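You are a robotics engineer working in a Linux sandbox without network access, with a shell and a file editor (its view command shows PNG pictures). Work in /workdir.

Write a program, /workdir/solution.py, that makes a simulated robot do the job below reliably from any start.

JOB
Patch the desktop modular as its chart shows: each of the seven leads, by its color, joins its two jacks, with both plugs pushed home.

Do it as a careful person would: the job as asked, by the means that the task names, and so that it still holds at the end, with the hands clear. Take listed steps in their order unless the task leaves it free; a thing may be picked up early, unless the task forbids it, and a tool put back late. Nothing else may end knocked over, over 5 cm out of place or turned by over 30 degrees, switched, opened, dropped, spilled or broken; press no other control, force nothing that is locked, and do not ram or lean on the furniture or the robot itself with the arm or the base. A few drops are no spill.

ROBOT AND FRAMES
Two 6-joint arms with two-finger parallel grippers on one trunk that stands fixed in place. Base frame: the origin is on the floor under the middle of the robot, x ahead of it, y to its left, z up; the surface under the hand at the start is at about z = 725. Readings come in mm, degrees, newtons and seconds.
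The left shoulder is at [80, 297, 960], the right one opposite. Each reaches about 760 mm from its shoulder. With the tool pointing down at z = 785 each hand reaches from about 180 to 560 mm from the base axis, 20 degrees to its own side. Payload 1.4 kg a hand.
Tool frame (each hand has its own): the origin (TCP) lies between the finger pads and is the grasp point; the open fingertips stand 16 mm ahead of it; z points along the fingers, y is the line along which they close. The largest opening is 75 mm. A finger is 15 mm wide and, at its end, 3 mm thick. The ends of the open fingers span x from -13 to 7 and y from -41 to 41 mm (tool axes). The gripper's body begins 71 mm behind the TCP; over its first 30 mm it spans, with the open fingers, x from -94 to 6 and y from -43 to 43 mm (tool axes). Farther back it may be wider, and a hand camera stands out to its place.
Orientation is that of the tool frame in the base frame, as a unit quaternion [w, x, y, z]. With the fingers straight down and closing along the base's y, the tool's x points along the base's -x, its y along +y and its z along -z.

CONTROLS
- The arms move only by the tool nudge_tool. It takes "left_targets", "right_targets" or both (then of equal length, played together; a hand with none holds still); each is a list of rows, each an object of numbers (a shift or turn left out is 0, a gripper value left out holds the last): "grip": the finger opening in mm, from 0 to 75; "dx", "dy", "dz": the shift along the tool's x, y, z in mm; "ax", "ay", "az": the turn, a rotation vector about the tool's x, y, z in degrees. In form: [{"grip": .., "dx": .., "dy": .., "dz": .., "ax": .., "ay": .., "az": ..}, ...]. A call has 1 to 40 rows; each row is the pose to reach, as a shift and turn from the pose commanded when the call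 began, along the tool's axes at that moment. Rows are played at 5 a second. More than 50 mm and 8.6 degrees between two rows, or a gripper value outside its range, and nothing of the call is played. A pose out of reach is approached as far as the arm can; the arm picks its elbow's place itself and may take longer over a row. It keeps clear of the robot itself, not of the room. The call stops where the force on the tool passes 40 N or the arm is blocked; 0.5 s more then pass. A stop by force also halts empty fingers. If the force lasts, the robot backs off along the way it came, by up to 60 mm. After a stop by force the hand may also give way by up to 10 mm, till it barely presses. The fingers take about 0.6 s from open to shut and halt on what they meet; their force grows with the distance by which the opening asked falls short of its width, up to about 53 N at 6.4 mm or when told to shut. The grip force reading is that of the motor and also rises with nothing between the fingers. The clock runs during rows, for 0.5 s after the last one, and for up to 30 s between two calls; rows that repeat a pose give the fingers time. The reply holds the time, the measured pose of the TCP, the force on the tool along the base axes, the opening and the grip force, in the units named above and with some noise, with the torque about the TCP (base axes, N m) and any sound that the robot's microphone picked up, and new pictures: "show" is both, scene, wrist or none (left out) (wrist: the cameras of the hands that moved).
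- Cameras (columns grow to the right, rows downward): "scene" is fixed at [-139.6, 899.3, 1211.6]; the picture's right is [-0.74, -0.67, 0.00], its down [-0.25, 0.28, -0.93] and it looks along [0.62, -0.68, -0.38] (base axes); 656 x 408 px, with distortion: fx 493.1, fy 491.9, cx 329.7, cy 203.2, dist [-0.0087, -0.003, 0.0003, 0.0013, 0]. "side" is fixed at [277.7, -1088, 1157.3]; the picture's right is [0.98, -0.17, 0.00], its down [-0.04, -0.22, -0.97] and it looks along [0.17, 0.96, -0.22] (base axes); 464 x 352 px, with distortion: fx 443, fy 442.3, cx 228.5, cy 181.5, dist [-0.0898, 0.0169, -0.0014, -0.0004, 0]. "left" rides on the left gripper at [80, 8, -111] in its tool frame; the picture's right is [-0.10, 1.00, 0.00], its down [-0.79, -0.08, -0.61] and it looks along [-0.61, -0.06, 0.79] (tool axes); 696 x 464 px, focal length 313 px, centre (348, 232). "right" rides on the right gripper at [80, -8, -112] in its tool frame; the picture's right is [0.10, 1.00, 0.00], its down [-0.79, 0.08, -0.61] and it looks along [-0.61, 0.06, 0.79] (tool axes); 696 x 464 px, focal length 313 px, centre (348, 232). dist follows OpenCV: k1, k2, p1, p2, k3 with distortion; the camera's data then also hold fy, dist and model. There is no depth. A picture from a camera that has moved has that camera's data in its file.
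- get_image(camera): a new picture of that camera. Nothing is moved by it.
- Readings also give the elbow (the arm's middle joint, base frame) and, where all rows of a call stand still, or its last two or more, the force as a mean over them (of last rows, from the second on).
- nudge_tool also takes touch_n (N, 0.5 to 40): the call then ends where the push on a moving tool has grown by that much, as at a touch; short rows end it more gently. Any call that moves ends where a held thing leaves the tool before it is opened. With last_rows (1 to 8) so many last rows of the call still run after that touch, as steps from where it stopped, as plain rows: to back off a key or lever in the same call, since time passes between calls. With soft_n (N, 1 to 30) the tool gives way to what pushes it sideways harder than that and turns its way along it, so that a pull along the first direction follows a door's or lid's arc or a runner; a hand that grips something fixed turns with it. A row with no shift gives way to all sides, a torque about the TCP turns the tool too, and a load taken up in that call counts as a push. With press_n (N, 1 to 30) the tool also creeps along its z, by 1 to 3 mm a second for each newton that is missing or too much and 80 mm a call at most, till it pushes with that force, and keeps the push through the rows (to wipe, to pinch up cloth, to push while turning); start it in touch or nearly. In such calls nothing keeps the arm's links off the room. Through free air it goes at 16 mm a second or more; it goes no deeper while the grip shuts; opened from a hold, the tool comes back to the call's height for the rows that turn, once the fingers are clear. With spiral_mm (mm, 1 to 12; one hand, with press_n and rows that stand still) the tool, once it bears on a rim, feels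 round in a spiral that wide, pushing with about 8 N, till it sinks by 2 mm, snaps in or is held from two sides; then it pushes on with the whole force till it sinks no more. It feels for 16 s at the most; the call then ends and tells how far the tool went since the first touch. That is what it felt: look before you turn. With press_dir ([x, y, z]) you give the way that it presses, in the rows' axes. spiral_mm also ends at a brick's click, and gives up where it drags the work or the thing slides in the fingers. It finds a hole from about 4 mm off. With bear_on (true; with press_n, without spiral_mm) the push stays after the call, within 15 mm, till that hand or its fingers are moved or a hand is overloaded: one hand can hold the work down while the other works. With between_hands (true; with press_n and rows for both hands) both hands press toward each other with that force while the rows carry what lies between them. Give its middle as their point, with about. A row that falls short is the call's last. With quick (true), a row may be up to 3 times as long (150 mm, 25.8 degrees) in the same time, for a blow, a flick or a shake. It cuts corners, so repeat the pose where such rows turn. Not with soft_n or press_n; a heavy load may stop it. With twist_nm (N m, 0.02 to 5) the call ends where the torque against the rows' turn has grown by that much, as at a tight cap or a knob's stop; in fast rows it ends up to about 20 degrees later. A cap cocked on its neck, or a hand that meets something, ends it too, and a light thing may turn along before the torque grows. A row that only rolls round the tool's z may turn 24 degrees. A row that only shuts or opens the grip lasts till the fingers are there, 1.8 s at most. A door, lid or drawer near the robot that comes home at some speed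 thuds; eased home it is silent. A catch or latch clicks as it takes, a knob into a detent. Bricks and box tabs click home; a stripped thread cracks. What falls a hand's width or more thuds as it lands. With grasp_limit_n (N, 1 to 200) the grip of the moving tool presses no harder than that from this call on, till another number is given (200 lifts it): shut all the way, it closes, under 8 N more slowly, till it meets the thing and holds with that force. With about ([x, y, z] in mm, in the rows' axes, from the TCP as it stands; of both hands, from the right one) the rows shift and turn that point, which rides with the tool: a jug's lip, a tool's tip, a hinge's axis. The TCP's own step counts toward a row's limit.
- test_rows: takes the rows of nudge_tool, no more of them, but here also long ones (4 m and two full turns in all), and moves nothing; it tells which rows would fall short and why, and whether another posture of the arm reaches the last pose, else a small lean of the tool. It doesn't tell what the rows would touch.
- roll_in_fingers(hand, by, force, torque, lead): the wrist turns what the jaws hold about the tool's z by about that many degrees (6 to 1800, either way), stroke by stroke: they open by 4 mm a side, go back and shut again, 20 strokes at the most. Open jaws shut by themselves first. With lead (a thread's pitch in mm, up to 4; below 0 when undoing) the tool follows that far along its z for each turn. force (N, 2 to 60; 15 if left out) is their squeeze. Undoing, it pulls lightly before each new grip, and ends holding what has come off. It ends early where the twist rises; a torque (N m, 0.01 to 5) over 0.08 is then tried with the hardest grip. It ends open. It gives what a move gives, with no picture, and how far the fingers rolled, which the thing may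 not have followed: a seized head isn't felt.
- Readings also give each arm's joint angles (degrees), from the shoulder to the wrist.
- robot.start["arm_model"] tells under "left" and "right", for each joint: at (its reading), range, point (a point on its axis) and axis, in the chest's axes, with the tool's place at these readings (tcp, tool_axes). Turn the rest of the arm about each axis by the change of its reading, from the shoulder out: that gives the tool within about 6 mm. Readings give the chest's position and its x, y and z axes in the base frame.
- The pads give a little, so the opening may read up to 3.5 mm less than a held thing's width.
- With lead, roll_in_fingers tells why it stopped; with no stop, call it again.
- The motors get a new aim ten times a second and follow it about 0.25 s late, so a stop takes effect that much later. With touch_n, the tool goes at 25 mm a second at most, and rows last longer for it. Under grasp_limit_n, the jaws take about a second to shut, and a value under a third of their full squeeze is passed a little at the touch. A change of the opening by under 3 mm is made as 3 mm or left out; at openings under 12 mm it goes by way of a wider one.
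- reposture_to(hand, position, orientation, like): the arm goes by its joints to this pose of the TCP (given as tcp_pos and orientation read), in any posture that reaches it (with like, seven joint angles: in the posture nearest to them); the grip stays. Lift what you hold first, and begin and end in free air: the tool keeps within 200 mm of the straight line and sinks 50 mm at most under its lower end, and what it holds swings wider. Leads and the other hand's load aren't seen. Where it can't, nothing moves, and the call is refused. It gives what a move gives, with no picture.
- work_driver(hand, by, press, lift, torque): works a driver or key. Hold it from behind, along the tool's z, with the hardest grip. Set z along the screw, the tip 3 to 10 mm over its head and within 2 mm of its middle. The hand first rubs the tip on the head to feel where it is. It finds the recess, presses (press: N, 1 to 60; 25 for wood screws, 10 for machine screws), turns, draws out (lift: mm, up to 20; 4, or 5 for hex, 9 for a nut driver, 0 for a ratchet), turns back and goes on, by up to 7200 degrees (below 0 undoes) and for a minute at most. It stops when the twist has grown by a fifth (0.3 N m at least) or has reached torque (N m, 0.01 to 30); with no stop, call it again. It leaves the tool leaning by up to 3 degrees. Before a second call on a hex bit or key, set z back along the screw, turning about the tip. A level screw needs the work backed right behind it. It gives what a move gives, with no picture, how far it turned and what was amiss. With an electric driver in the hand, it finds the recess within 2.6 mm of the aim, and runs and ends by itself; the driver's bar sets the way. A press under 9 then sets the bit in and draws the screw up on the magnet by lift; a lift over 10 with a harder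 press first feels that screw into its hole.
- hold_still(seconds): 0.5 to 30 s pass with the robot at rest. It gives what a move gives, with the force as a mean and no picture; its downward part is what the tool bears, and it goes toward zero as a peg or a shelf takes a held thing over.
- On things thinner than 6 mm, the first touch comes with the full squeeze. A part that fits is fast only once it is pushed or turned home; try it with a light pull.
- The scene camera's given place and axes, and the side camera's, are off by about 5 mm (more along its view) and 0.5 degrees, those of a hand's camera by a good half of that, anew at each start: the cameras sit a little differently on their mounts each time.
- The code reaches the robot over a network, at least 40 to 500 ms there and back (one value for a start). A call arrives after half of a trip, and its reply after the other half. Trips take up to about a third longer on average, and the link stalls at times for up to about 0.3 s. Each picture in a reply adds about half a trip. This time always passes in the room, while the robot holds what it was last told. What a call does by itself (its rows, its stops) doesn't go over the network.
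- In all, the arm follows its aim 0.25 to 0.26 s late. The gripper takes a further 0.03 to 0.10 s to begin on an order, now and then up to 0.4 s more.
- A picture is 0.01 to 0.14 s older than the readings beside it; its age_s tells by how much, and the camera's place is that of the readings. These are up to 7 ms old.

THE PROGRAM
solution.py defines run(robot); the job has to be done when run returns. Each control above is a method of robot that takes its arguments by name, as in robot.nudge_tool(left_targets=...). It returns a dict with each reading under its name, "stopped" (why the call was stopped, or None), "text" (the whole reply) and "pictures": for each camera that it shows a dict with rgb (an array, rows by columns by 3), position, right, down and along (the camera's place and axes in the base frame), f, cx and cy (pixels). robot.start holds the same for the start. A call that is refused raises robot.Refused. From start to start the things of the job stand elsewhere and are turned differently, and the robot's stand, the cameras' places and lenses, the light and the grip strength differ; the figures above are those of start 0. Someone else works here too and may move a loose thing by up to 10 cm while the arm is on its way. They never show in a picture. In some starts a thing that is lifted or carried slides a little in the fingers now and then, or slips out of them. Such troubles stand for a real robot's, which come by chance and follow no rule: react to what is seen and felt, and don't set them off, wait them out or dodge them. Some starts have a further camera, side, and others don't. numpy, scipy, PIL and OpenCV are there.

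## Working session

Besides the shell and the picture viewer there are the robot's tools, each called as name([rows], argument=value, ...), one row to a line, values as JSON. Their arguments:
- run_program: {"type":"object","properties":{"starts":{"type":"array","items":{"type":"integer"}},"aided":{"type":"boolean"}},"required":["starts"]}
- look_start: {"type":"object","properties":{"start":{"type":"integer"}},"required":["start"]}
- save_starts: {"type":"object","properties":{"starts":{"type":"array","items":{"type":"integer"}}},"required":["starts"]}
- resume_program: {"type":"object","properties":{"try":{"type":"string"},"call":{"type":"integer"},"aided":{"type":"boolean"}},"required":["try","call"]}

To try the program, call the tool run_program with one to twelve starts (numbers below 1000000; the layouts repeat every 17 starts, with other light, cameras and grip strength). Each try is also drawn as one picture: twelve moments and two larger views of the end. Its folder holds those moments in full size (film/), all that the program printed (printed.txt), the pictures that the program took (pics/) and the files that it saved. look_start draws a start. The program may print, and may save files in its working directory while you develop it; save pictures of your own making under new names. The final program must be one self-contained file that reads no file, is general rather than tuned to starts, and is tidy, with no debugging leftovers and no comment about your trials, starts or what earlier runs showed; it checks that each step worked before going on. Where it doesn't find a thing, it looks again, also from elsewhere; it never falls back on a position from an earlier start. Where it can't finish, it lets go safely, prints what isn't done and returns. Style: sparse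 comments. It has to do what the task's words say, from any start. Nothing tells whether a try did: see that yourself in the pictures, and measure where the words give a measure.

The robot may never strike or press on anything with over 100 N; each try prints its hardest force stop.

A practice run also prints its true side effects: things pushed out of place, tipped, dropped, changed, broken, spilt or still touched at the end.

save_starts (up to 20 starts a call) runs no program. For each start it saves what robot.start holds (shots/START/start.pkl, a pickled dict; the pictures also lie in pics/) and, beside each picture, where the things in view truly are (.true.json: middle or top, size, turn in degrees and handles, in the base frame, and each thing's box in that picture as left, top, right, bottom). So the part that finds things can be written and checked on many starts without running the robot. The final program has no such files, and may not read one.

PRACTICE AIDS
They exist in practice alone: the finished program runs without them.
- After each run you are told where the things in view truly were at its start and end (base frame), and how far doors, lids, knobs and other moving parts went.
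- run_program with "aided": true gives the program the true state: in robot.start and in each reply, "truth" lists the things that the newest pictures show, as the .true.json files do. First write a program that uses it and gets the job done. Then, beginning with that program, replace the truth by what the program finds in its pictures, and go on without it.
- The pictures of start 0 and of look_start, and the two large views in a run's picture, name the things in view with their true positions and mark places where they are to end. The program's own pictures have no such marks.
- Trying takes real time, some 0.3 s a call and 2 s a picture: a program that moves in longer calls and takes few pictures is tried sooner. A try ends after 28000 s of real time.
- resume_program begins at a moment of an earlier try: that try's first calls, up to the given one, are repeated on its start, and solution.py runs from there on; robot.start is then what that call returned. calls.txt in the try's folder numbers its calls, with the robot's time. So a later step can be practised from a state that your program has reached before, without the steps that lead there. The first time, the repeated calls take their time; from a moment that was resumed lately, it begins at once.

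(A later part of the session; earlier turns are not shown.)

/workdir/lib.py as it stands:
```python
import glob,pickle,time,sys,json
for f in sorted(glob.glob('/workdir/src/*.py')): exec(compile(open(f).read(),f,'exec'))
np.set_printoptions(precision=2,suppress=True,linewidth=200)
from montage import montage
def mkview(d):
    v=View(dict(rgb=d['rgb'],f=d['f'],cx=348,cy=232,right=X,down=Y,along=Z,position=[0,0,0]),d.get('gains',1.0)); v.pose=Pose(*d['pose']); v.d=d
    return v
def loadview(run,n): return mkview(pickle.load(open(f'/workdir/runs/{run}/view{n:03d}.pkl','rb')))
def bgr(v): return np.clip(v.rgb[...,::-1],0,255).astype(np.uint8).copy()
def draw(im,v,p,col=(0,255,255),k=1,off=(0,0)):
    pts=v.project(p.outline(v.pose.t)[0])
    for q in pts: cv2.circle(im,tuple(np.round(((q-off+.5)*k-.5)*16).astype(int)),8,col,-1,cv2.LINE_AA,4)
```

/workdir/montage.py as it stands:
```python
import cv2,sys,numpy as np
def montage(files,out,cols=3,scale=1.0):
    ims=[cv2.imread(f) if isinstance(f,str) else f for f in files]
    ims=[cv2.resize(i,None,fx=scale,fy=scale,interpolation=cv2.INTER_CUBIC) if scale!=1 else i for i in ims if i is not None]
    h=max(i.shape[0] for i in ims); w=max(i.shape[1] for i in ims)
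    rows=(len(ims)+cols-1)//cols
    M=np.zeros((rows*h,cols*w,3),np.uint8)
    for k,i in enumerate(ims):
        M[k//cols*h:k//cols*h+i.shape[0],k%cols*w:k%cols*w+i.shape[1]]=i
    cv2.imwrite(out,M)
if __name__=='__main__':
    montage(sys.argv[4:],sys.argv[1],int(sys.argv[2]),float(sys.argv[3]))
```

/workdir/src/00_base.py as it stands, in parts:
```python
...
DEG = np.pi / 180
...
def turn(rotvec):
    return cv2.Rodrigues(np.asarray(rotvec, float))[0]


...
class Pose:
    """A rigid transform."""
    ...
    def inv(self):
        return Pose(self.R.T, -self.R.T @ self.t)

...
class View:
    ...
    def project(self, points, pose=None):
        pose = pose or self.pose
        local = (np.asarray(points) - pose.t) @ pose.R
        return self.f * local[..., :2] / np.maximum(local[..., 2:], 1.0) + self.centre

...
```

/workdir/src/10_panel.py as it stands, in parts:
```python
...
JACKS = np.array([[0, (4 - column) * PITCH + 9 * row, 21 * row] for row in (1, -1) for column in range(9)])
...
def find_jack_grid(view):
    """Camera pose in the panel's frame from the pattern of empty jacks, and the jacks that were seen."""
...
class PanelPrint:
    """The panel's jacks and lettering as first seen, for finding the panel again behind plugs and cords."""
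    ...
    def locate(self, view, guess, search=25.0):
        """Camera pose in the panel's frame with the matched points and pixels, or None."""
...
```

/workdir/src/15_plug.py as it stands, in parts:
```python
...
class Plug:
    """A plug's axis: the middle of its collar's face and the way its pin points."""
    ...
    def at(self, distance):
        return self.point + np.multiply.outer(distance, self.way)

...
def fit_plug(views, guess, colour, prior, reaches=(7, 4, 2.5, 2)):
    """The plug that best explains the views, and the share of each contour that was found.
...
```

```bash
cd /workdir && cut -c1-210 runs/006_start0/log.txt; echo; cut -c1-210 runs/006_start4/log.txt | head -40
```

```text
[556.34 198.99 780.9    0.11]
orange 13 [(array([443.07, 329.27, 747.39]), np.float64(-1.0735670271134534)), (array([444.11, 365.76, 746.87]), np.float64(-0.8014804240020306))]
hover 14 [443.54 330.61 745.52] -0.8305158557666085 744.8989467290677 {'barrel': np.float64(1.0), 'cone': np.float64(0.6666666666666666), 'pin': np.float64(1.0), 'front': np.float64(1.0), 'rear': np.float64(0.7
down [ 7.21 -0.81 -0.19] [ 0.13 -1.24 -0.32] [-2.5  0.1  3.6]
open 15 [ 0.12  1.61 -1.72] [ 1.    0.04 -0.05] {'barrel': np.float64(0.16666666666666666), 'cone': np.float64(0.0), 'pin': np.float64(0.0), 'front': np.float64(0.0), 'rear': np.float64(0.35294117647058826), 't
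closed 12.3 [ 7.12 -1.41 -0.6 ] [-0.09 -1.24 -0.4 ] [0.2 0.9 0.2]
shut 16 [ 0.31 -1.22 -0.7 ] [ 0.99 -0.05 -0.09] {'barrel': np.float64(0.375), 'cone': np.float64(0.0), 'pin': np.float64(0.0), 'front': np.float64(0.5555555555555556), 'rear': np.float64(0.15789473684210525), '
in hand [-6.35 -2.39 14.89] [-0.68 -0.04  0.73]
in hand 17 12.3 [-5.3  -2.64 15.03] [-40.53  -2.58  49.09] [-0.72  0.    0.7 ] {'barrel': 0.3, 'cone': 0.0, 'pin': 0.0, 'front': 0.4, 'rear': 0.4, 'tip': 1.0}
in hand 18 12.2 [-5.27 -2.48 14.74] [-41.59  -2.18  47.63] [-0.74  0.01  0.67] {'barrel': 0.1, 'cone': 0.0, 'pin': 0.0, 'front': 0.2, 'rear': 0.2, 'tip': 1.0}
local [-0.64 -0.57 -0.05]
in hand 19 12.2 [-5.51 -2.52 14.86] [-41.65  -2.04  47.95] [-0.74  0.01  0.68] {'barrel': 0.2, 'cone': 0.0, 'pin': 0.0, 'front': 0.3, 'rear': 0.4, 'tip': 1.0}
local [-0.25 -0.07  0.74]
push 0 F 0 tip [-6.15 -0.76 -4.03] rot [-0.09 -0.31  0.12] read [-4.  -0.2  2. ] [ 0.05 -0.04  0.01] lag [ 0.05  0.84 -1.27  1.44  0.15  0.35] 12.2  
push 1 F 0 tip [-5.03 -0.65 -3.33] rot [-0.09 -0.31  0.12] read [-3.7 -0.3  0.8] [ 0.   -0.06  0.01] lag [ 0.07  1.02 -1.34  1.32  0.16  0.36] 12.2  
push 2 F 0 tip [-4.91 -0.95 -4.88] rot [ 0.04 -0.56  0.17] read [-4.2 -0.9  2. ] [ 0.03 -0.07 -0.03] lag [ 0.09  0.88 -1.35  1.2   0.26  0.36] 12.2  
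push 3 F 2.5 tip [-4.4  -1.1  -4.63] rot [ 0.06 -0.92  0.17] read [-5.6 -0.3  1.1] [-0.02 -0.06 -0.02] lag [ 0.08  0.67 -1.49 -1.4   0.12  0.37] 12.2  
push 4 F 2.5 tip [-4.46 -1.1  -4.98] rot [ 0.08 -1.18  0.18] read [-5.2  1.   2.4] [ 0.03 -0.08 -0.04] lag [ 0.08  0.82 -1.56 -1.72  0.1   0.4 ] 12.3  
push 5 F 5.0 tip [-3.97 -1.31 -4.58] rot [ 0.19 -1.17  0.22] read [-8.  -0.4  1.8] [ 0.   -0.05 -0.03] lag [ 0.14  0.44 -1.83 -3.69  0.14  0.38] 12.3  
push 6 F 7.5 tip [-3.21 -1.48 -4.43] rot [ 0.19 -1.32  0.23] read [-9.5 -1.8  1.7] [ 0.03 -0.08  0.  ] lag [ 0.14  0.18 -2.22 -5.78  0.03  0.38] 12.3  
push 7 F 10.0 tip [-2.89 -1.31 -4.03] rot [ 0.2  -1.32  0.23] read [-10.7  -1.7   1. ] [-0.02 -0.03 -0.01] lag [ 0.21  0.03 -2.93 -7.51 -0.02  0.42] 12.3  
push 8 F 10.0 tip [-2.73 -1.31 -4.13] rot [ 0.24 -1.42  0.12] read [-11.3  -1.9   2.4] [ 0.02 -0.1  -0.03] lag [ 0.19  0.14 -3.04 -7.61 -0.09  0.3 ] 12.3  
push 9 F 12.5 tip [-2.34 -1.62 -3.73] rot [ 0.31 -1.41  0.27] read [-12.4  -1.8   1.9] [ 0.04 -0.05 -0.01] lag [ 0.26 -0.19 -3.4  -9.53  0.01  0.4 ] 12.3  
push 10 F 15.0 tip [-1.97 -1.77 -3.43] rot [ 0.24 -1.42  0.12] read [-14.5  -0.7   2.4] [-0.02 -0.04 -0.02] lag [  0.18  -0.4   -4.03 -11.26  -0.29   0.26] 12.3  
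push 11 F 17.5 tip [-1.76 -2.16 -2.93] rot [ 0.3  -1.31  0.27] read [-15.8  -2.1   0.8] [0.   0.02 0.  ] lag [  0.26  -0.58  -4.77 -12.83  -0.18   0.35] 12.3  
push 12 F 17.5 tip [-1.78 -2.06 -3.13] rot [ 0.31 -1.41  0.27] read [-15.7  -2.2   2.3] [ 0.02 -0.04  0.  ] lag [  0.29  -0.45  -4.98 -12.86  -0.17   0.38] 12.3  
push 13 F 20.0 tip [-1.29 -2.2  -2.73] rot [ 0.31 -1.41  0.27] read [-18.5  -1.9   2.3] [ 0.02  0.05 -0.01] lag [  0.28  -0.85  -5.19 -14.84  -0.28   0.36] 12.3  
push 14 F 22.5 tip [-0.58 -2.23 -2.64] rot [ 0.42 -1.41  0.3 ] read [-20.8  -2.    2.3] [ 0.    0.   -0.03] lag [  0.38  -1.15  -5.73 -16.61  -0.2    0.37] 12.3  
push 15 F 25.0 tip [-4.2  -1.24 -6.02] rot [ 0.32 -2.55  0.14] read [-0.5  0.2  0. ] [0.   0.03 0.03] lag [0. 0. 0. 0. 0. 0.] 12.3  stopped in row 2 (left hand): the arm was blocked; the commanded pose is now t
['clock: 105.6', 'stops so far: 2, the hardest at 40 N', 'stopped in row 2 (left hand): the arm was blocked; the commanded pose is now the measured one']
relaxed [-4.91 -1.08 -6.62]
in hand 23 12.3 [-4.92 -2.59 14.57] [-41.92  -2.05  46.69] [-0.76  0.01  0.66] {'barrel': 0.2, 'cone': 0.0, 'pin': 0.0, 'front': 0.4, 'rear': 0.4, 'tip': 1.0}
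orange 26 [(array([501.86, 377.94, 737.36]), np.float64(18.155195645417965))]
hover 27 [494.35 379.28 743.15] 19.059940837370995 744.8989467290677 {'barrel': np.float64(0.6666666666666666), 'cone': np.float64(0.5), 'pin': np.float64(0.125), 'front': np.float64(0.8888888888888888), 'rear'
down [-2.21  0.39 -2.3 ] [0.   0.55 0.22] [-2.7 -0.3  6.6]
open 28 [ 0.94 -1.39 -0.61] [ 0.97  0.25 -0.03] {'barrel': np.float64(0.5833333333333334), 'cone': np.float64(0.0), 'pin': np.float64(0.0), 'front': np.float64(0.8888888888888888), 'rear': np.float64(0.17647058
closed 12.5 [-4.1  -2.44 -2.24] [-0.69  1.19 -0.26] [-1.3 -0.2  5.1]
shut 29 [ 1.48 -2.38 -0.65] [ 0.98  0.19 -0.03] {'barrel': np.float64(0.2916666666666667), 'cone': np.float64(0.0), 'pin': np.float64(0.0), 'front': np.float64(0.7777777777777778), 'rear': np.float64(0.05882352
in hand [ 4.06 -0.98  9.  ] [-0.68 -0.15  0.71]
in hand 30 12.5 [ 3.72 -2.04  7.36] [-27.89 -10.47  43.84] [-0.65 -0.17  0.74] {'barrel': 0.9, 'cone': 0.0, 'pin': 0.0, 'front': 0.4, 'rear': 0.2, 'tip': 0.0}
in hand 31 12.5 [ 2.39 -1.67  8.  ] [-26.03 -11.    46.81] [-0.58 -0.19  0.79] {'barrel': 0.9, 'cone': 0.0, 'pin': 0.0, 'front': 0.4, 'rear': 0.3, 'tip': 0.0}
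local [0.01 1.23 0.81]
in hand 32 12.5 [ 1.71 -2.59  7.66] [-24.31  -9.29  48.63] [-0.53 -0.14  0.84] {'barrel': 0.5, 'cone': 0.0, 'pin': 0.0, 'front': 0.4, 'rear': 0.2, 'tip': 0.0}
local [-0.42 -0.81  1.29]
push 0 F 0 tip [-8.85  2.62 -5.02] rot [-0.75 -1.06  0.37] read [-5.8  1.8  3.2] [-0.05 -0.11  0.05] lag [-0.22  1.22 -1.31  0.41 -0.5  -0.18] 12.5  
push 1 F 2.5 tip [-8.11  3.08 -4.52] rot [-1.   -1.1   0.36] read [-6.7  1.9  2.8] [-0.04 -0.08  0.1 ] lag [-0.47  1.   -1.57 -0.98 -0.27  0.1 ] 12.5  
push 2 F 5.0 tip [-7.67  3.43 -4.23] rot [-1.   -1.1   0.36] read [-8.4  0.8  2.7] [-0.01 -0.06  0.07] lag [-0.77  0.88 -2.16 -2.11  0.08  0.17] 12.5  
push 3 F 7.5 tip [-7.22  4.19 -3.81] rot [-1.14 -1.12  0.16] read [-11.4   2.7   3.3] [-0.04 -0.09  0.09] lag [-1.09  0.71 -2.54 -3.55  0.17  0.15] 12.5  
push 4 F 7.5 tip [-7.12  4.19 -4.02] rot [-1.19 -1.13  0.25] read [-11.6   2.5   3.7] [-0.05 -0.1   0.11] lag [-1.18  0.8  -2.84 -3.35  0.14  0.2 ] 12.5  
push 5 F 10.0 tip [-6.73  4.54 -3.95] rot [-1.12 -1.28  0.16] read [-14.    2.    3.8] [-0.01 -0.09  0.07] lag [-1.32  0.55 -2.97 -4.95  0.62  0.19] 12.5  
push 6 F 12.5 tip [-6.29  4.59 -3.82] rot [-1.14 -1.13  0.15] read [-16.4   2.    4.4] [ 0.   -0.1   0.14] lag [-1.65  0.28 -3.53 -5.8   0.86  0.31] 12.5  
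push 7 F 15.0 tip [-5.97  4.76 -3.43] rot [-1.14 -1.13  0.15] read [-16.3   0.5   3.1] [ 0.03 -0.07  0.14] lag [-1.95  0.14 -4.05 -6.99  1.2   0.38] 12.5  
push 8 F 15.0 tip [-5.8   4.81 -3.66] rot [-1.27 -1.3   0.21] read [-16.3   1.9   3.7] [-0.04 -0.1   0.12] lag [-2.04  0.27 -4.18 -7.23  1.14  0.37] 12.5  
push 9 F 17.5 tip [-5.68  5.08 -3.36] rot [-1.21 -1.3   0.11] read [-17.5   0.3   3.6] [ 0.01 -0.1   0.15] lag [-2.24  0.01 -4.42 -8.54  1.51  0.39] 12.5  
push 10 F 20.0 tip [-5.33  5.4  -3.01] rot [-1.28 -1.15 -0.05] read [-18.8   0.6   2.8] [-0.03 -0.05  0.17] lag [-2.59 -0.26 -4.86 -9.61  1.6   0.41] 12.5  
push 11 F 22.5 tip [-4.5   5.71 -2.53] rot [-1.28 -1.15 -0.05] read [-20.8   0.5   2.6] [-0.01 -0.03  0.15] lag [ -2.81  -0.43  -5.28 -10.84   1.99   0.54] 12.5  
push 12 F 22.5 tip [-4.33  5.85 -2.85] rot [-1.36 -1.32 -0.1 ] read [-23.2  -0.4   4.9] [ 0.05 -0.08  0.22] lag [ -2.93  -0.31  -5.41 -11.12   1.86   0.39] 12.5  
push 13 F 25.0 tip [-3.93  5.88 -2.55] rot [-1.46 -1.34 -0.15] read [-23.2   0.1   2.9] [-0.02 -0.05  0.19] lag [ -3.19  -0.6   -5.59 -12.52   2.13   0.51] 12.5  
['clock: 166.5', 'stops so far: 2, the hardest at 40 N']
relaxed [-8.2   3.22 -5.77]
in hand 36 12.5 [ 1.26 -3.23 10.18] [-25.54  -9.09  50.78] [-0.55 -0.12  0.83] {'barrel': 0.4, 'cone': 0.0, 'pin': 0.0, 'front': 0.0, 'rear': 0.5, 'tip': 0.0}
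red 39 [(array([447.18, 591.14, 746.37]), np.float64(-1.1761934949266173)), (array([446.9 , 553.96, 745.61]), np.float64(-1.3108381404521574))]
hover 40 [447.78 552.62 746.32] -0.9392476305978986 744.8989467290677 {'barrel': np.float64(1.0), 'cone': np.float64(0.6666666666666666), 'pin': np.float64(1.0), 'front': np.float64(1.0), 'rear': np.float64(0.8
down [-2.74 -1.63 -0.46] [-0.53  0.7   0.1 ] [-1.7 -0.3  4.6]
open 41 [ 2.51 -0.68 -0.59] [ 1.   -0.02  0.03] {'barrel': np.float64(0.5833333333333334), 'cone': np.float64(0.0), 'pin': np.float64(0.0), 'front': np.float64(0.3333333333333333), 'rear': np.float64(0.52941176
closed 12.3 [-3.74 -2.46 -0.22] [-0.75  0.95  0.01] [-1.7  0.3  3.8]
shut 42 [ 1.3   0.71 -0.29] [1.   0.01 0.01] {'barrel': np.float64(0.75), 'cone': np.float64(0.0), 'pin': np.float64(0.0), 'front': np.float64(0.2222222222222222), 'rear': np.float64(0.6470588235294118), 'tip':
in hand [ 2.3  -2.55  9.35] [-0.73  0.02  0.68]
in hand 43 12.3 [ 2.05 -2.41  9.57] [-33.18  -1.05  43.6 ] [-0.72  0.03  0.69] {'barrel': 0.8, 'cone': 0.0, 'pin': 0.0, 'front': 0.0, 'rear': 0.8, 'tip': 0.8}
in hand 44 12.3 [ 2.1  -2.51  9.46] [-33.43  -1.3   43.18] [-0.73  0.02  0.69] {'barrel': 0.7, 'cone': 0.0, 'pin': 0.0, 'front': 0.0, 'rear': 0.8, 'tip': 0.8}
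local [ 0.15 -0.69 -0.28]
in hand 45 12.3 [ 1.81 -2.58  9.97] [-33.72  -1.25  43.68] [-0.73  0.03  0.69] {'barrel': 0.8, 'cone': 0.0, 'pin': 0.0, 'front': 0.2, 'rear': 0.8, 'tip': 1.0}
local [-0.42 -0.67 -0.09]
push 0 F 0 tip [-5.26 -0.98 -1.66] rot [0.21 0.14 0.17] read [-4.6 -0.7  1.5] [ 0.02 -0.1   0.  ] lag [ 0.27  1.09 -1.28  1.58  0.7   0.35] 12.3  
push 1 F 0 tip [-0.84 -0.49 -0.35] rot [0.08 0.39 0.12] read [-4.5  0.   0. ] [ 0.01 -0.05 -0.03] lag [ 0.27  1.11 -1.17  1.71  0.62  0.35] 12.3  
push 2 F 0 tip [ 1.17  0.01 -1.03] rot [0.1  0.18 0.12] read [-6.3  0.3  2.3] [-0.02 -0.14  0.  ] lag [ 0.38  1.36 -1.56  1.63  0.66  0.46] 12.3  
push 3 F 0 tip [ 1.38  0.08 -1.13] rot [ 0.16 -0.18  0.02] read [-7.6  0.   2.4] [-0.01 -0.16 -0.01] lag [ 0.38  1.63 -1.63  1.08  0.57  0.4 ] 12.3  
push 4 F 0 tip [ 1.42  0.07 -1.24] rot [ 0.17 -0.44  0.02] read [-6.6 -1.3  3.8] [-0.02 -0.14 -0.01] lag [ 0.38  1.76 -1.61  0.67  0.53  0.44] 12.3  
push 5 F 2.5 tip [ 1.98 -0.05 -0.77] rot [ 0.29 -0.58  0.07] read [-9.  -1.5  2.9] [ 0.04 -0.13 -0.02] lag [ 0.45  1.39 -1.6  -1.59  0.51  0.43] 12.3  
push 6 F 5.0 tip [8.38 0.13 1.04] rot [0.21 0.03 0.17] read [-5.3  0.8 -0.4] [ 0.02  0.09 -0.03] lag [ 0.48  0.56 -1.24 -2.98  0.49  0.42] 12.3  
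push 7 F 4.0 tip [11.31  0.26  0.54] rot [0.21 0.03 0.17] read [-9.2 -2.1  2.9] [-0.01 -0.12 -0.03] lag [ 0.54  1.11 -1.94 -1.85  0.59  0.48] 12.3  
push 8 F 4.0 tip [14.91  0.44  0.65] rot [ 0.21 -0.07  0.17] read [-8.  -1.9  0.9] [ 0.03 -0.05 -0.05] lag [ 0.55  1.13 -1.82 -2.09  0.58  0.5 ] 12.3  
push 9 F 4.0 tip [17.12  0.1   0.44] rot [0.31 0.04 0.21] read [-9.  -0.7  2.4] [-0.01 -0.12 -0.02] lag [ 0.58  1.2  -2.11 -1.78  0.72  0.46] 12.3  
push 10 F 4.0 tip [17.23  0.17  0.34] rot [ 0.41 -0.32 -0.  ] read [-9.7 -1.4  3.1] [ 0.02 -0.24 -0.03] lag [ 0.56  1.5  -2.27 -2.28  0.57  0.29] 12.3  
push 11 F 6.5 tip [17.72 -0.03  0.64] rot [ 0.52 -0.31  0.04] read [-11.1  -2.1   3.3] [ 0.01 -0.15 -0.01] lag [ 0.65  1.26 -2.69 -4.09  0.58  0.26] 12.3  
push 12 F 6.5 tip [17.71 -0.13  0.54] rot [ 0.52 -0.31  0.04] read [-10.5  -1.2   3.5] [ 0.   -0.19 -0.05] lag [ 0.66  1.43 -3.02 -3.93  0.59  0.27] 12.3  
push 13 F 9.0 tip [18.12 -0.26  1.03] rot [ 0.51 -0.21  0.04] read [-12.4  -2.1   2.2] [ 0.02 -0.14 -0.04] lag [ 0.69  1.12 -3.38 -5.61  0.47  0.23] 12.3  
push 14 F 11.5 tip [18.6  -0.59  1.63] rot [ 0.51 -0.21  0.04] read [-14.4  -1.5   1.1] [ 0.02 -0.13  0.  ] lag [ 0.7   0.99 -3.91 -7.42  0.32  0.2 ] 12.3  
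push 15 F 14.0 tip [19.02 -0.62  2.25] rot [ 0.54 -0.06 -0.07] read [-13.6  -0.7   0.1] [ 0.02 -0.07 -0.06] lag [ 0.75  0.89 -4.63 -8.9   0.18  0.06] 12.3  
push 16 F 14.0 tip [19.08 -0.79  2.02] rot [ 0.65 -0.2  -0.03] read [-15.2  -0.7   1.4] [ 0.   -0.12 -0.02] lag [ 0.8   1.03 -4.77 -9.06  0.3   0.08] 12.3  
push 17 F 16.5 tip [19.4  -0.91  2.55] rot [ 0.65 -0.05 -0.03] read [-14.6  -0.5   1.1] [ 0.01  0.04 -0.04] lag [  0.84   0.72  -5.18 -10.66   0.19   0.04] 12.3  
push 18 F 19.0 tip [19.9  -0.89  2.75] rot [ 0.54 -0.06 -0.07] read [-16.6  -1.8   1. ] [-0.04  0.09 -0.01] lag [  0.84   0.51  -5.7  -12.37  -0.07   0.04] 12.3  
push 19 F 21.5 tip [20.79 -1.12  3.15] rot [ 0.64 -0.05 -0.03] read [-20.8  -2.3   0.3] [ 0.   -0.08  0.03] lag [  0.93   0.28  -6.12 -14.2   -0.06   0.01] 12.3  
push 20 F 21.5 tip [20.98 -1.16  2.91] rot [ 0.71 -0.45 -0.13] read [-20.5  -2.2  -0.5] [-0.01 -0.12  0.02] lag [  0.91   0.51  -6.15 -14.79  -0.16  -0.05] 12.3  
push 21 F 24.0 tip [21.6  -1.01  3.14] rot [ 0.75 -0.41 -0.24] read [-21.   -2.7   0.2] [ 0.02 -0.03  0.09] lag [  0.95   0.07  -6.33 -16.59  -0.32  -0.18] 12.3  
['clock: 236.2', 'stops so far: 2, the hardest at 40 N']
relaxed [18.32  0.46  0.1 ]
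in hand 51 12.3 [ 2.33 -2.62  9.11] [-33.73  -2.01  42.28] [-0.74  0.01  0.68] {'barrel': 0.6, 'cone': 0.0, 'pin': 0.0, 'front': 0.2, 'rear': 0.8, 'tip': 0.8}
red 54 [(array([446.81, 593.83, 747.61]), np.float64(43.4323998325653))]
hover 55 [417.79 557.66 746.72] -129.1391866488739 744.8989467290677 {'barrel': np.float64(0.4583333333333333), 'cone': np.float64(0.0), 'pin': np.float64(0.08333333333333333), 'front': np.float64(0.0), 'rear':
down [-28.44 -52.88   7.79] [-17.42   7.65 -56.92] [-5.3 -4.1  3.5]
open 56 [ 1.26 -0.74  1.42] [-0.6  -0.8   0.04] {'barrel': np.float64(0.0), 'cone': np.float64(0.0), 'pin': np.float64(0.4166666666666667), 'front': np.float64(0.0), 'rear': np.float64(0.0), 'tip': np.float64(0
closed 0.0 [-21.99 -50.57   9.12] [-17.14   5.99 -57.25] [3.7 4.7 5.4]
shut 57 [-0.37 -2.92  3.71] [-0.61 -0.79 -0.08] {'barrel': np.float64(0.4583333333333333), 'cone': np.float64(0.0), 'pin': np.float64(0.3333333333333333), 'front': np.float64(0.5555555555555556), 'rear': np.flo
in hand [-46.92 -45.75  12.61] [-0.49 -0.83  0.28]
in hand 58 0.0 [-48.   -45.88  11.28] [-71.19 -86.87  24.83] [-0.47 -0.84  0.28] {'barrel': 0.0, 'cone': 0.0, 'pin': 0.4, 'front': 0.0, 'rear': 0.0, 'tip': 0.3}
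in hand 59 0.0 [-45.29 -49.58  12.26] [-71.95 -89.02  23.88] [-0.54 -0.8   0.24] {'barrel': 0.2, 'cone': 0.0, 'pin': 0.5, 'front': 0.1, 'rear': 0.0, 'tip': 0.3}
Traceback (most recent call last):
  File "solution.py", line 794, in run
    insert(J,A,c,h,jack)
    ~~~~~~^^^^^^^^^^^^^^
  File "solution.py", line 756, in insert
    if d!=-8 or np.linalg.norm(A.pose.t-G.t)>4: A.move(G,step=6)
                                                ~~~~~~^^^^^^^^^^
  File "solution.py", line 561, in move
    return self.play(list(aims) + [aims[-1]] * rest, grip)
           ~~~~~~~~~^^^^^^^^^^^^^^^^^^^^^^^^^^^^^^^^^^^^^^
  File "solution.py", line 538, in play
    self.note(self.robot.nudge_tool(**{self.side + "_targets": targets}, **options))
              ~~~~~~~~~~~~~~~~~~~~~^^^^^^^^^^^^^^^^^^^^^^^^^^^^^^^^^^^^^^^^^^^^^^^^
Refused: row 1 steps farther than a row can; nothing moved


[519.53 197.05 781.33  -0.02]
orange 13 [(array([392.73, 369.09, 746.53]), np.float64(-0.5080902248226856)), (array([391.76, 332.47, 746.99]), np.float64(-0.8916933621773807))]
hover 14 [341.5  335.34 746.17] 174.29361907937985 745.3285347826042 {'barrel': np.float64(0.4166666666666667), 'cone': np.float64(0.0), 'pin': np.float64(0.16666666666666666), 'front': np.float64(0.11111111111
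down [-14.37 -53.08  -0.27] [-9.69 -6.91 89.86] [-0.6  1.   0.3]
open 15 [0.49 0.75 0.11] [-0.99  0.12 -0.01] {'barrel': np.float64(0.16666666666666666), 'cone': np.float64(0.0), 'pin': np.float64(0.7857142857142857), 'front': np.float64(0.0), 'rear': np.float64(0.0), 'tip':
closed 0.0 [ -5.37 -53.16   0.39] [-8.14 -8.08 88.95] [-2.1  2.6  0.8]
shut 16 [0.15 1.34 0.12] [-0.99  0.14 -0.01] {'barrel': np.float64(0.2916666666666667), 'cone': np.float64(0.0), 'pin': np.float64(0.7142857142857143), 'front': np.float64(0.0), 'rear': np.float64(0.16666666666
in hand [ 37.76   9.78 -39.23] [-0.01  1.    0.06]
in hand 17 0.0 [ 37.96   9.72 -39.06] [ 37.75  58.6  -35.68] [-0.    1.    0.07] {'barrel': 0.0, 'cone': 0.0, 'pin': 0.0, 'front': 0.0, 'rear': 0.0, 'tip': 0.0}
in hand 18 0.0 [ 37.63   9.74 -39.27] [ 37.75  58.61 -35.66] [0.   1.   0.07] {'barrel': 0.0, 'cone': 0.0, 'pin': 0.3, 'front': 0.0, 'rear': 0.0, 'tip': 0.0}
local [-2.07 -0.52 -0.2 ]
in hand 19 0.0 [ 37.     9.79 -39.72] [ 38.05  58.63 -35.81] [0.02 1.   0.08] {'barrel': 0.0, 'cone': 0.0, 'pin': 0.1, 'front': 0.0, 'rear': 0.0, 'tip': 0.6}
local [11.68  1.69  0.16]
push 0 F 0 tip [-19.33  75.31 -21.29] rot [-16.1  -46.15 -20.57] read [5.8 3.7 3.2] [ 0.84  0.39 -0.45] lag [0. 0. 0. 0. 0. 0.] 0.0  stopped in row 6 (left hand): the arm was blocked (hand on something outside)
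['clock: 112.3', 'stops so far: 17, the hardest at 48 N', 'stopped in row 6 (left hand): the arm was blocked (hand on something outside); the commanded pose is now the measured one']
relaxed [-24.26  72.94 -22.69]
in hand 20 0.0 [ 38.12  10.19 -39.48] [ 38.59  59.1  -36.62] [0.01 1.   0.06] {'barrel': 0.0, 'cone': 0.0, 'pin': 0.2, 'front': 0.0, 'rear': 0.0, 'tip': 0.2}
orange 23 [(array([449.29, 365.67, 746.98]), np.float64(-1.8665160459543173)), (array([448.76, 397.44, 746.06]), np.float64(-4.797466426356426))]
hover 24 [403.48 366.8  746.19] -176.5128201355514 745.3285347826042 {'barrel': np.float64(0.5416666666666666), 'cone': np.float64(0.0), 'pin': np.float64(0.08333333333333333), 'front': np.float64(0.0), 'rear':
down [ -7.8  -18.63  -9.85] [-36.37   4.34 -55.37] [7.8 0.3 4.5]
open 25 [ 0.23 -0.52  0.05] [-1.   -0.07 -0.01] {'barrel': np.float64(0.0), 'cone': np.float64(0.0), 'pin': np.float64(0.08333333333333333), 'front': np.float64(0.0), 'rear': np.float64(0.0), 'tip': np.float64(
closed 0.0 [ -1.19 -18.29 -11.15] [-37.16   3.18 -54.49] [1.1 0.6 1.1]
shut 26 [ 0.05  0.08 -0.35] [-1.   -0.06 -0.01] {'barrel': np.float64(0.0), 'cone': np.float64(0.0), 'pin': np.float64(0.5), 'front': np.float64(0.0), 'rear': np.float64(0.0), 'tip': np.float64(0.33333333333333
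in hand [-14.47  10.04  23.3 ] [-0.29 -0.78  0.56]
in hand 27 0.0 [-14.44  10.11  23.34] [-28.51 -27.88  50.9 ] [-0.29 -0.78  0.56] {'barrel': 0.0, 'cone': 0.0, 'pin': 0.0, 'front': 0.0, 'rear': 0.0, 'tip': 0.0}
in hand 28 0.0 [-14.41   9.27  23.16] [-28.15 -29.52  49.77] [-0.28 -0.79  0.54] {'barrel': 0.0, 'cone': 0.0, 'pin': 0.0, 'front': 0.0, 'rear': 0.0, 'tip': 0.3}
local [6.2  6.63 0.91]
in hand 29 0.0 [-15.19  10.53  22.83] [-30.76 -27.12  50.05] [-0.32 -0.77  0.56] {'barrel': 0.0, 'cone': 0.0, 'pin': 0.3, 'front': 0.0, 'rear': 0.0, 'tip': 0.6}
local [ 1.87  5.24 -3.47]
push 0 F 0 tip [ 0.29 -5.26 10.89] rot [1.7  1.02 0.19] read [-2.6  3.2  3.7] [-0.19  0.2   0.03] lag [-0.62  3.44 -1.87 -0.65  0.43 -1.  ] 0.0  
push 1 F 0 tip [ 2.58 -6.13  9.99] rot [1.28 0.41 0.64] read [-3.4  5.6  4.8] [-0.29  0.29 -0.12] lag [-0.83  3.52 -2.1  -0.69  0.51 -0.54] 0.0  
push 2 F 0 tip [ 4.   -7.02  9.37] rot [ 1.08 -0.19  0.95] read [-4.   5.4  4.6] [-0.3   0.23 -0.12] lag [-0.9   3.54 -1.98 -1.    0.78 -0.14] 0.0  
push 3 F 0 tip [ 4.4  -7.34  8.4 ] rot [ 0.95 -0.43  1.09] read [-3.4  5.1  4.6] [-0.35  0.27 -0.13] lag [-0.98  3.5  -2.09 -0.98  0.83 -0.04] 0.0  
push 4 F 0 tip [ 4.51 -7.5   8.04] rot [ 0.93 -0.61  1.06] read [-4.7  4.1  4. ] [-0.29  0.26 -0.17] lag [-1.09  3.54 -2.14 -1.34  0.91 -0.35] 0.0  
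push 5 F 2.5 tip [ 5.64 -7.99  7.87] rot [ 0.66 -0.91  1.24] read [-4.9  4.5  3.1] [-0.22  0.2  -0.3 ] lag [-1.13  2.96 -1.82 -2.87  1.35  0.43] 0.0  
push 6 F 2.5 tip [ 5.75 -8.01  7.56] rot [ 0.79 -0.96  1.27] read [-4.9  4.4  5.1] [-0.32  0.27 -0.29] lag [-1.17  3.13 -2.16 -2.67  1.48  0.37] 0.0  
push 7 F 5.0 tip [ 14.91 -11.37  10.94] rot [2.48 1.23 0.67] read [-2.8  3.9  2.1] [0.04 0.07 0.01] lag [-1.08  2.54 -1.69 -2.26  1.76 -0.15] 0.0  
push 8 F 4.0 tip [24.12 -9.18 10.9 ] rot [2.76 1.71 0.04] read [-4.8  2.9  2.4] [-0.01  0.01  0.04] lag [-0.96  2.67 -1.84 -1.61  1.37 -1.37] 0.0  
push 9 F 3.0 tip [ 29.36 -12.54  10.1 ] rot [2.16 0.96 0.67] read [-5.5  4.6  3.7] [-0.14  0.08 -0.13] lag [-1.38  2.62 -1.4  -1.75  1.19 -1.19] 0.0  
push 10 F 2.0 tip [ 31.81 -12.95   7.9 ] rot [2.13 0.13 0.87] read [-4.3  3.3  3.3] [-0.17  0.07 -0.07] lag [-1.4   2.8  -1.45 -1.55  1.53 -1.2 ] 0.0  
```

View /workdir/runs/006_start4/film.png

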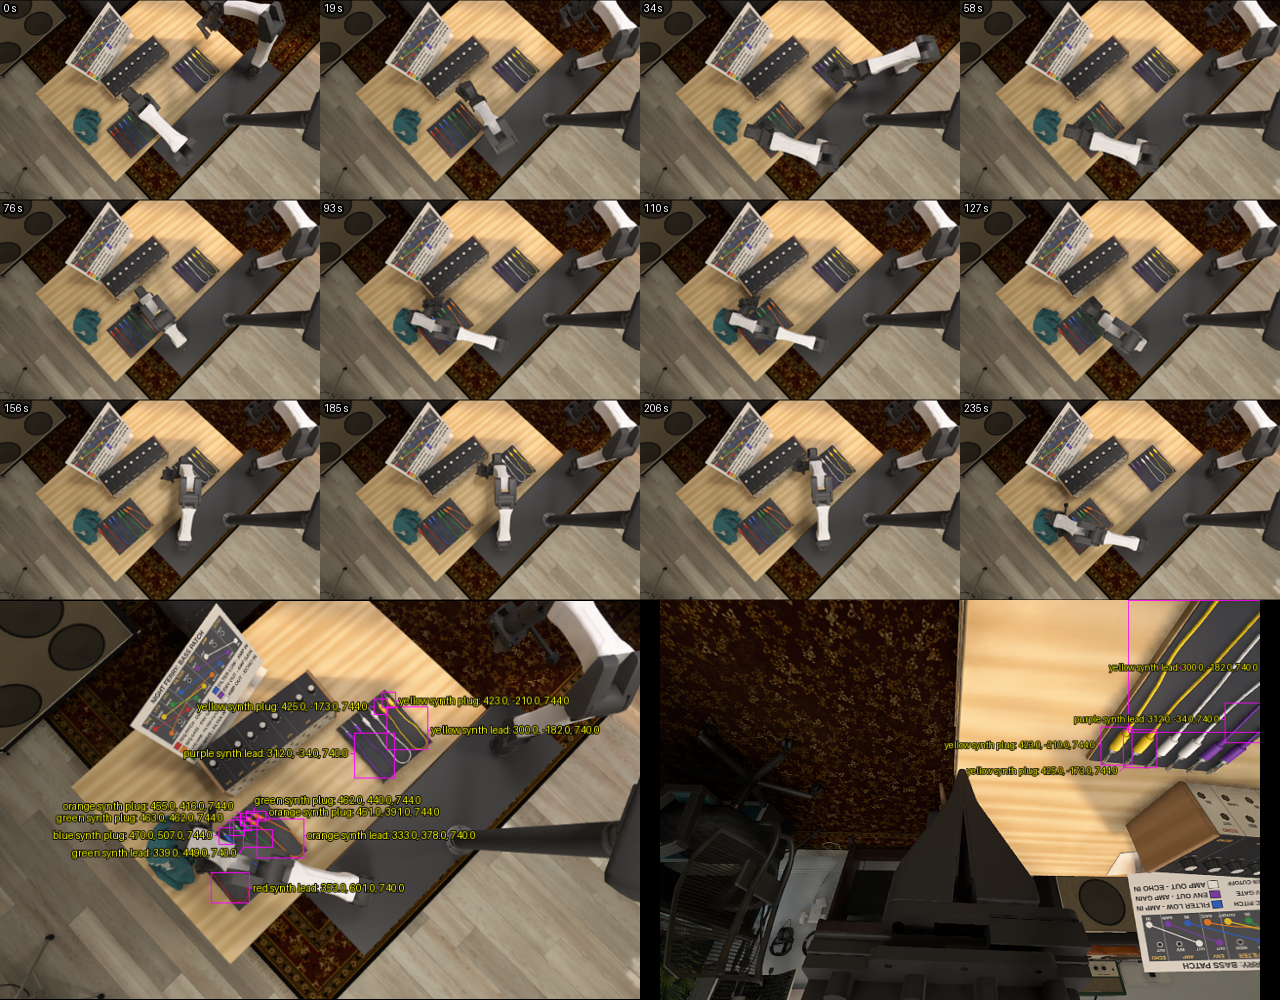

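```bash
cd /workdir && head -3 runs/006_start0/calls.txt | cut -c1-200; sed -n 28,50p runs/006_start0/calls.txt | cut -c1-160; python3 - <<'E'
from lib import *
ims=[]
for n in (14,15,17,19,22,25,40,43,45,48,51,53):
    v=loadview('006_start0',n); ims.append(bgr(v)[40:340,200:500].copy())
montage(ims,'v/a.png',4,1.5)
E
```

```text
1 0.9 s reposture_to
2 4.2 s nudge_tool
3 5.1 s reposture_to
28 51.0 s get_image
29 54.2 s nudge_tool
30 54.4 s get_image
31 59.3 s nudge_tool
32 62.4 s nudge_tool
33 62.6 s get_image
34 66.3 s nudge_tool
35 66.5 s get_image
36 67.9 s nudge_tool
37 69.0 s nudge_tool
38 70.1 s nudge_tool
39 71.5 s nudge_tool
40 71.7 s get_image
41 73.1 s nudge_tool
42 74.2 s nudge_tool
43 74.4 s get_image
44 76.8 s nudge_tool
45 77.0 s get_image
46 79.7 s nudge_tool
47 79.8 s get_image
48 81.6 s nudge_tool
49 82.7 s nudge_tool
50 82.8 s get_image
```

View /workdir/v/a.png

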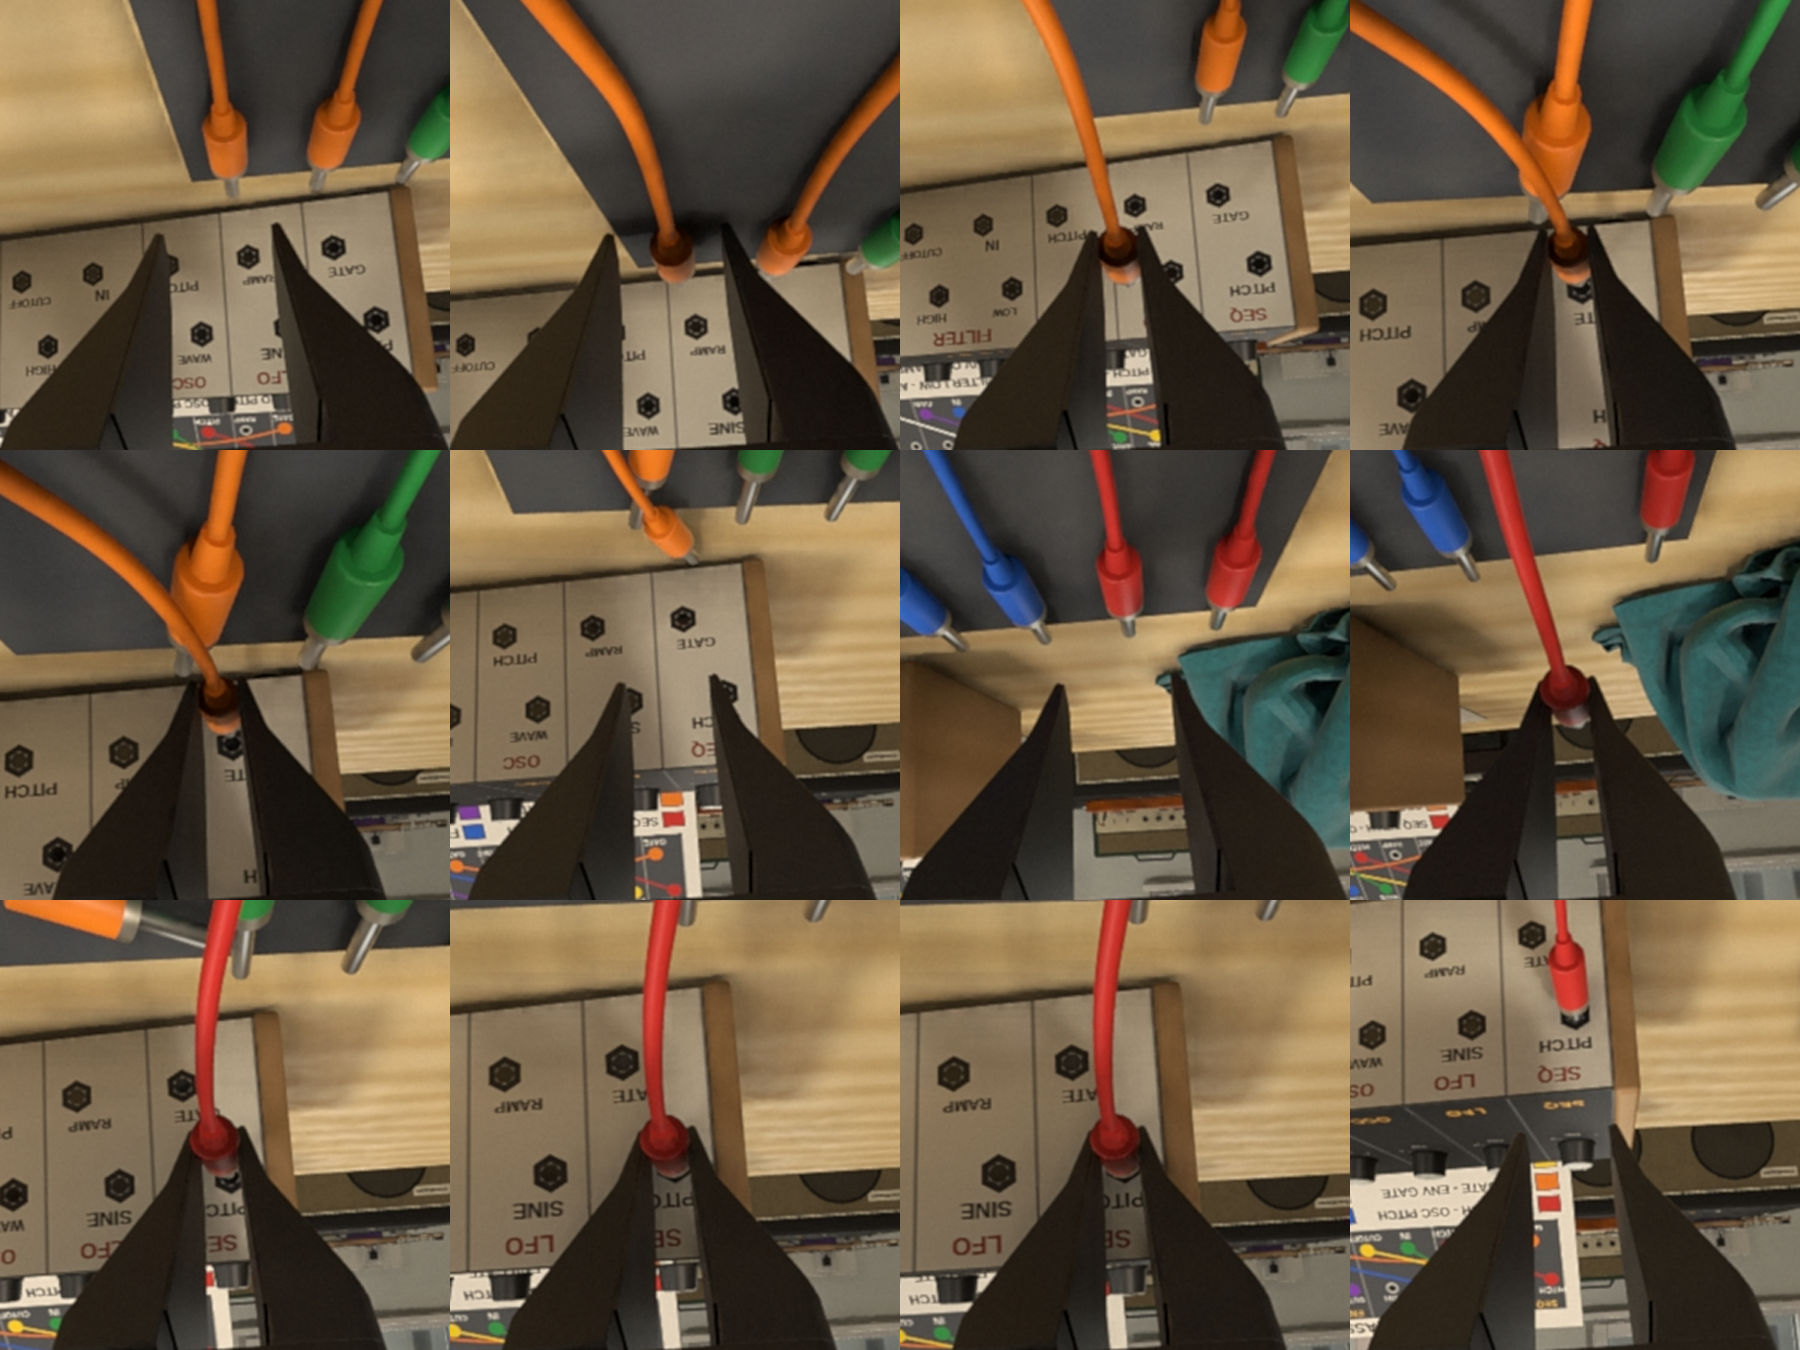

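```bash
cd /workdir && python3 - <<'E'
from lib import *
P=Pose(turn(Z*6.23*DEG),[556.34,198.99,780.9])
v=loadview('006_start0',1); c,seen=find_jack_grid(v); pr=PanelPrint(v,c)
ims=[]
for n in (52,53,54):
    v=loadview('006_start0',n); f=pr.locate(v,P.inv()@v.pose,15)
    v.pose=f[0] if f else P.inv()@v.pose
    best=None
    for d in (0,-5,-10):
        g=Plug(JACKS[0]+X*d,X)
        p,q=fit_plug([v],g,'red',lambda p:np.r_[(p.point[0]-d)/10,(p.at(10)-JACKS[0])[1:]/.7,p.way[1:]/.03])
        print(n,bool(f),p.point-JACKS[0],p.way,{k:round(float(x),1) for k,x in q.items()})
    m=np.round(v.project(p.at(-8))).astype(int)-[45,55]; m=m.clip(0)
    im=cv2.resize(bgr(v)[m[1]:m[1]+110,m[0]:m[0]+90],None,fx=6,fy=6,interpolation=cv2.INTER_CUBIC); ims.append(im.copy())
    #draw(im,v,p,k=6,off=m)
montage(ims,'v/a.png',3)
E
```

```text
52 True [-8.83 -0.1  -0.9 ] [1.   0.   0.04] {'barrel': 0.9, 'cone': 0.0, 'pin': 0.8, 'front': 0.1, 'rear': 0.9, 'tip': 0.6}
52 True [-8.93 -0.14 -0.87] [1.   0.   0.04] {'barrel': 0.9, 'cone': 0.0, 'pin': 0.8, 'front': 0.1, 'rear': 0.9, 'tip': 0.6}
52 True [-9.84 -0.17 -1.25] [ 1.   -0.    0.01] {'barrel': 0.9, 'cone': 0.0, 'pin': 0.0, 'front': 0.3, 'rear': 0.9, 'tip': 0.4}
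53 True [-0.98  0.13 -0.57] [1.   0.   0.02] {'barrel': 0.8, 'cone': 0.0, 'pin': 0.5, 'front': 0.0, 'rear': 0.6, 'tip': 0.8}
53 True [-11.8    0.03  -0.81] [ 1.   -0.    0.01] {'barrel': 1.0, 'cone': 1.0, 'pin': 0.3, 'front': 1.0, 'rear': 0.9, 'tip': 0.2}
53 True [-11.86   0.04  -0.77] [ 1.   -0.    0.01] {'barrel': 1.0, 'cone': 1.0, 'pin': 0.3, 'front': 1.0, 'rear': 0.9, 'tip': 0.3}
54 True [-1.24  0.06 -0.33] [ 1.   -0.    0.01] {'barrel': 0.8, 'cone': 0.0, 'pin': 0.2, 'front': 0.0, 'rear': 0.6, 'tip': 0.2}
54 True [-12.78   0.12  -0.54] [ 1.   -0.01  0.01] {'barrel': 1.0, 'cone': 0.9, 'pin': 0.4, 'front': 1.0, 'rear': 0.9, 'tip': 0.0}
54 True [-12.8    0.17  -0.55] [ 1.   -0.01  0.01] {'barrel': 1.0, 'cone': 0.9, 'pin': 0.4, 'front': 1.0, 'rear': 0.9, 'tip': 0.0}
```

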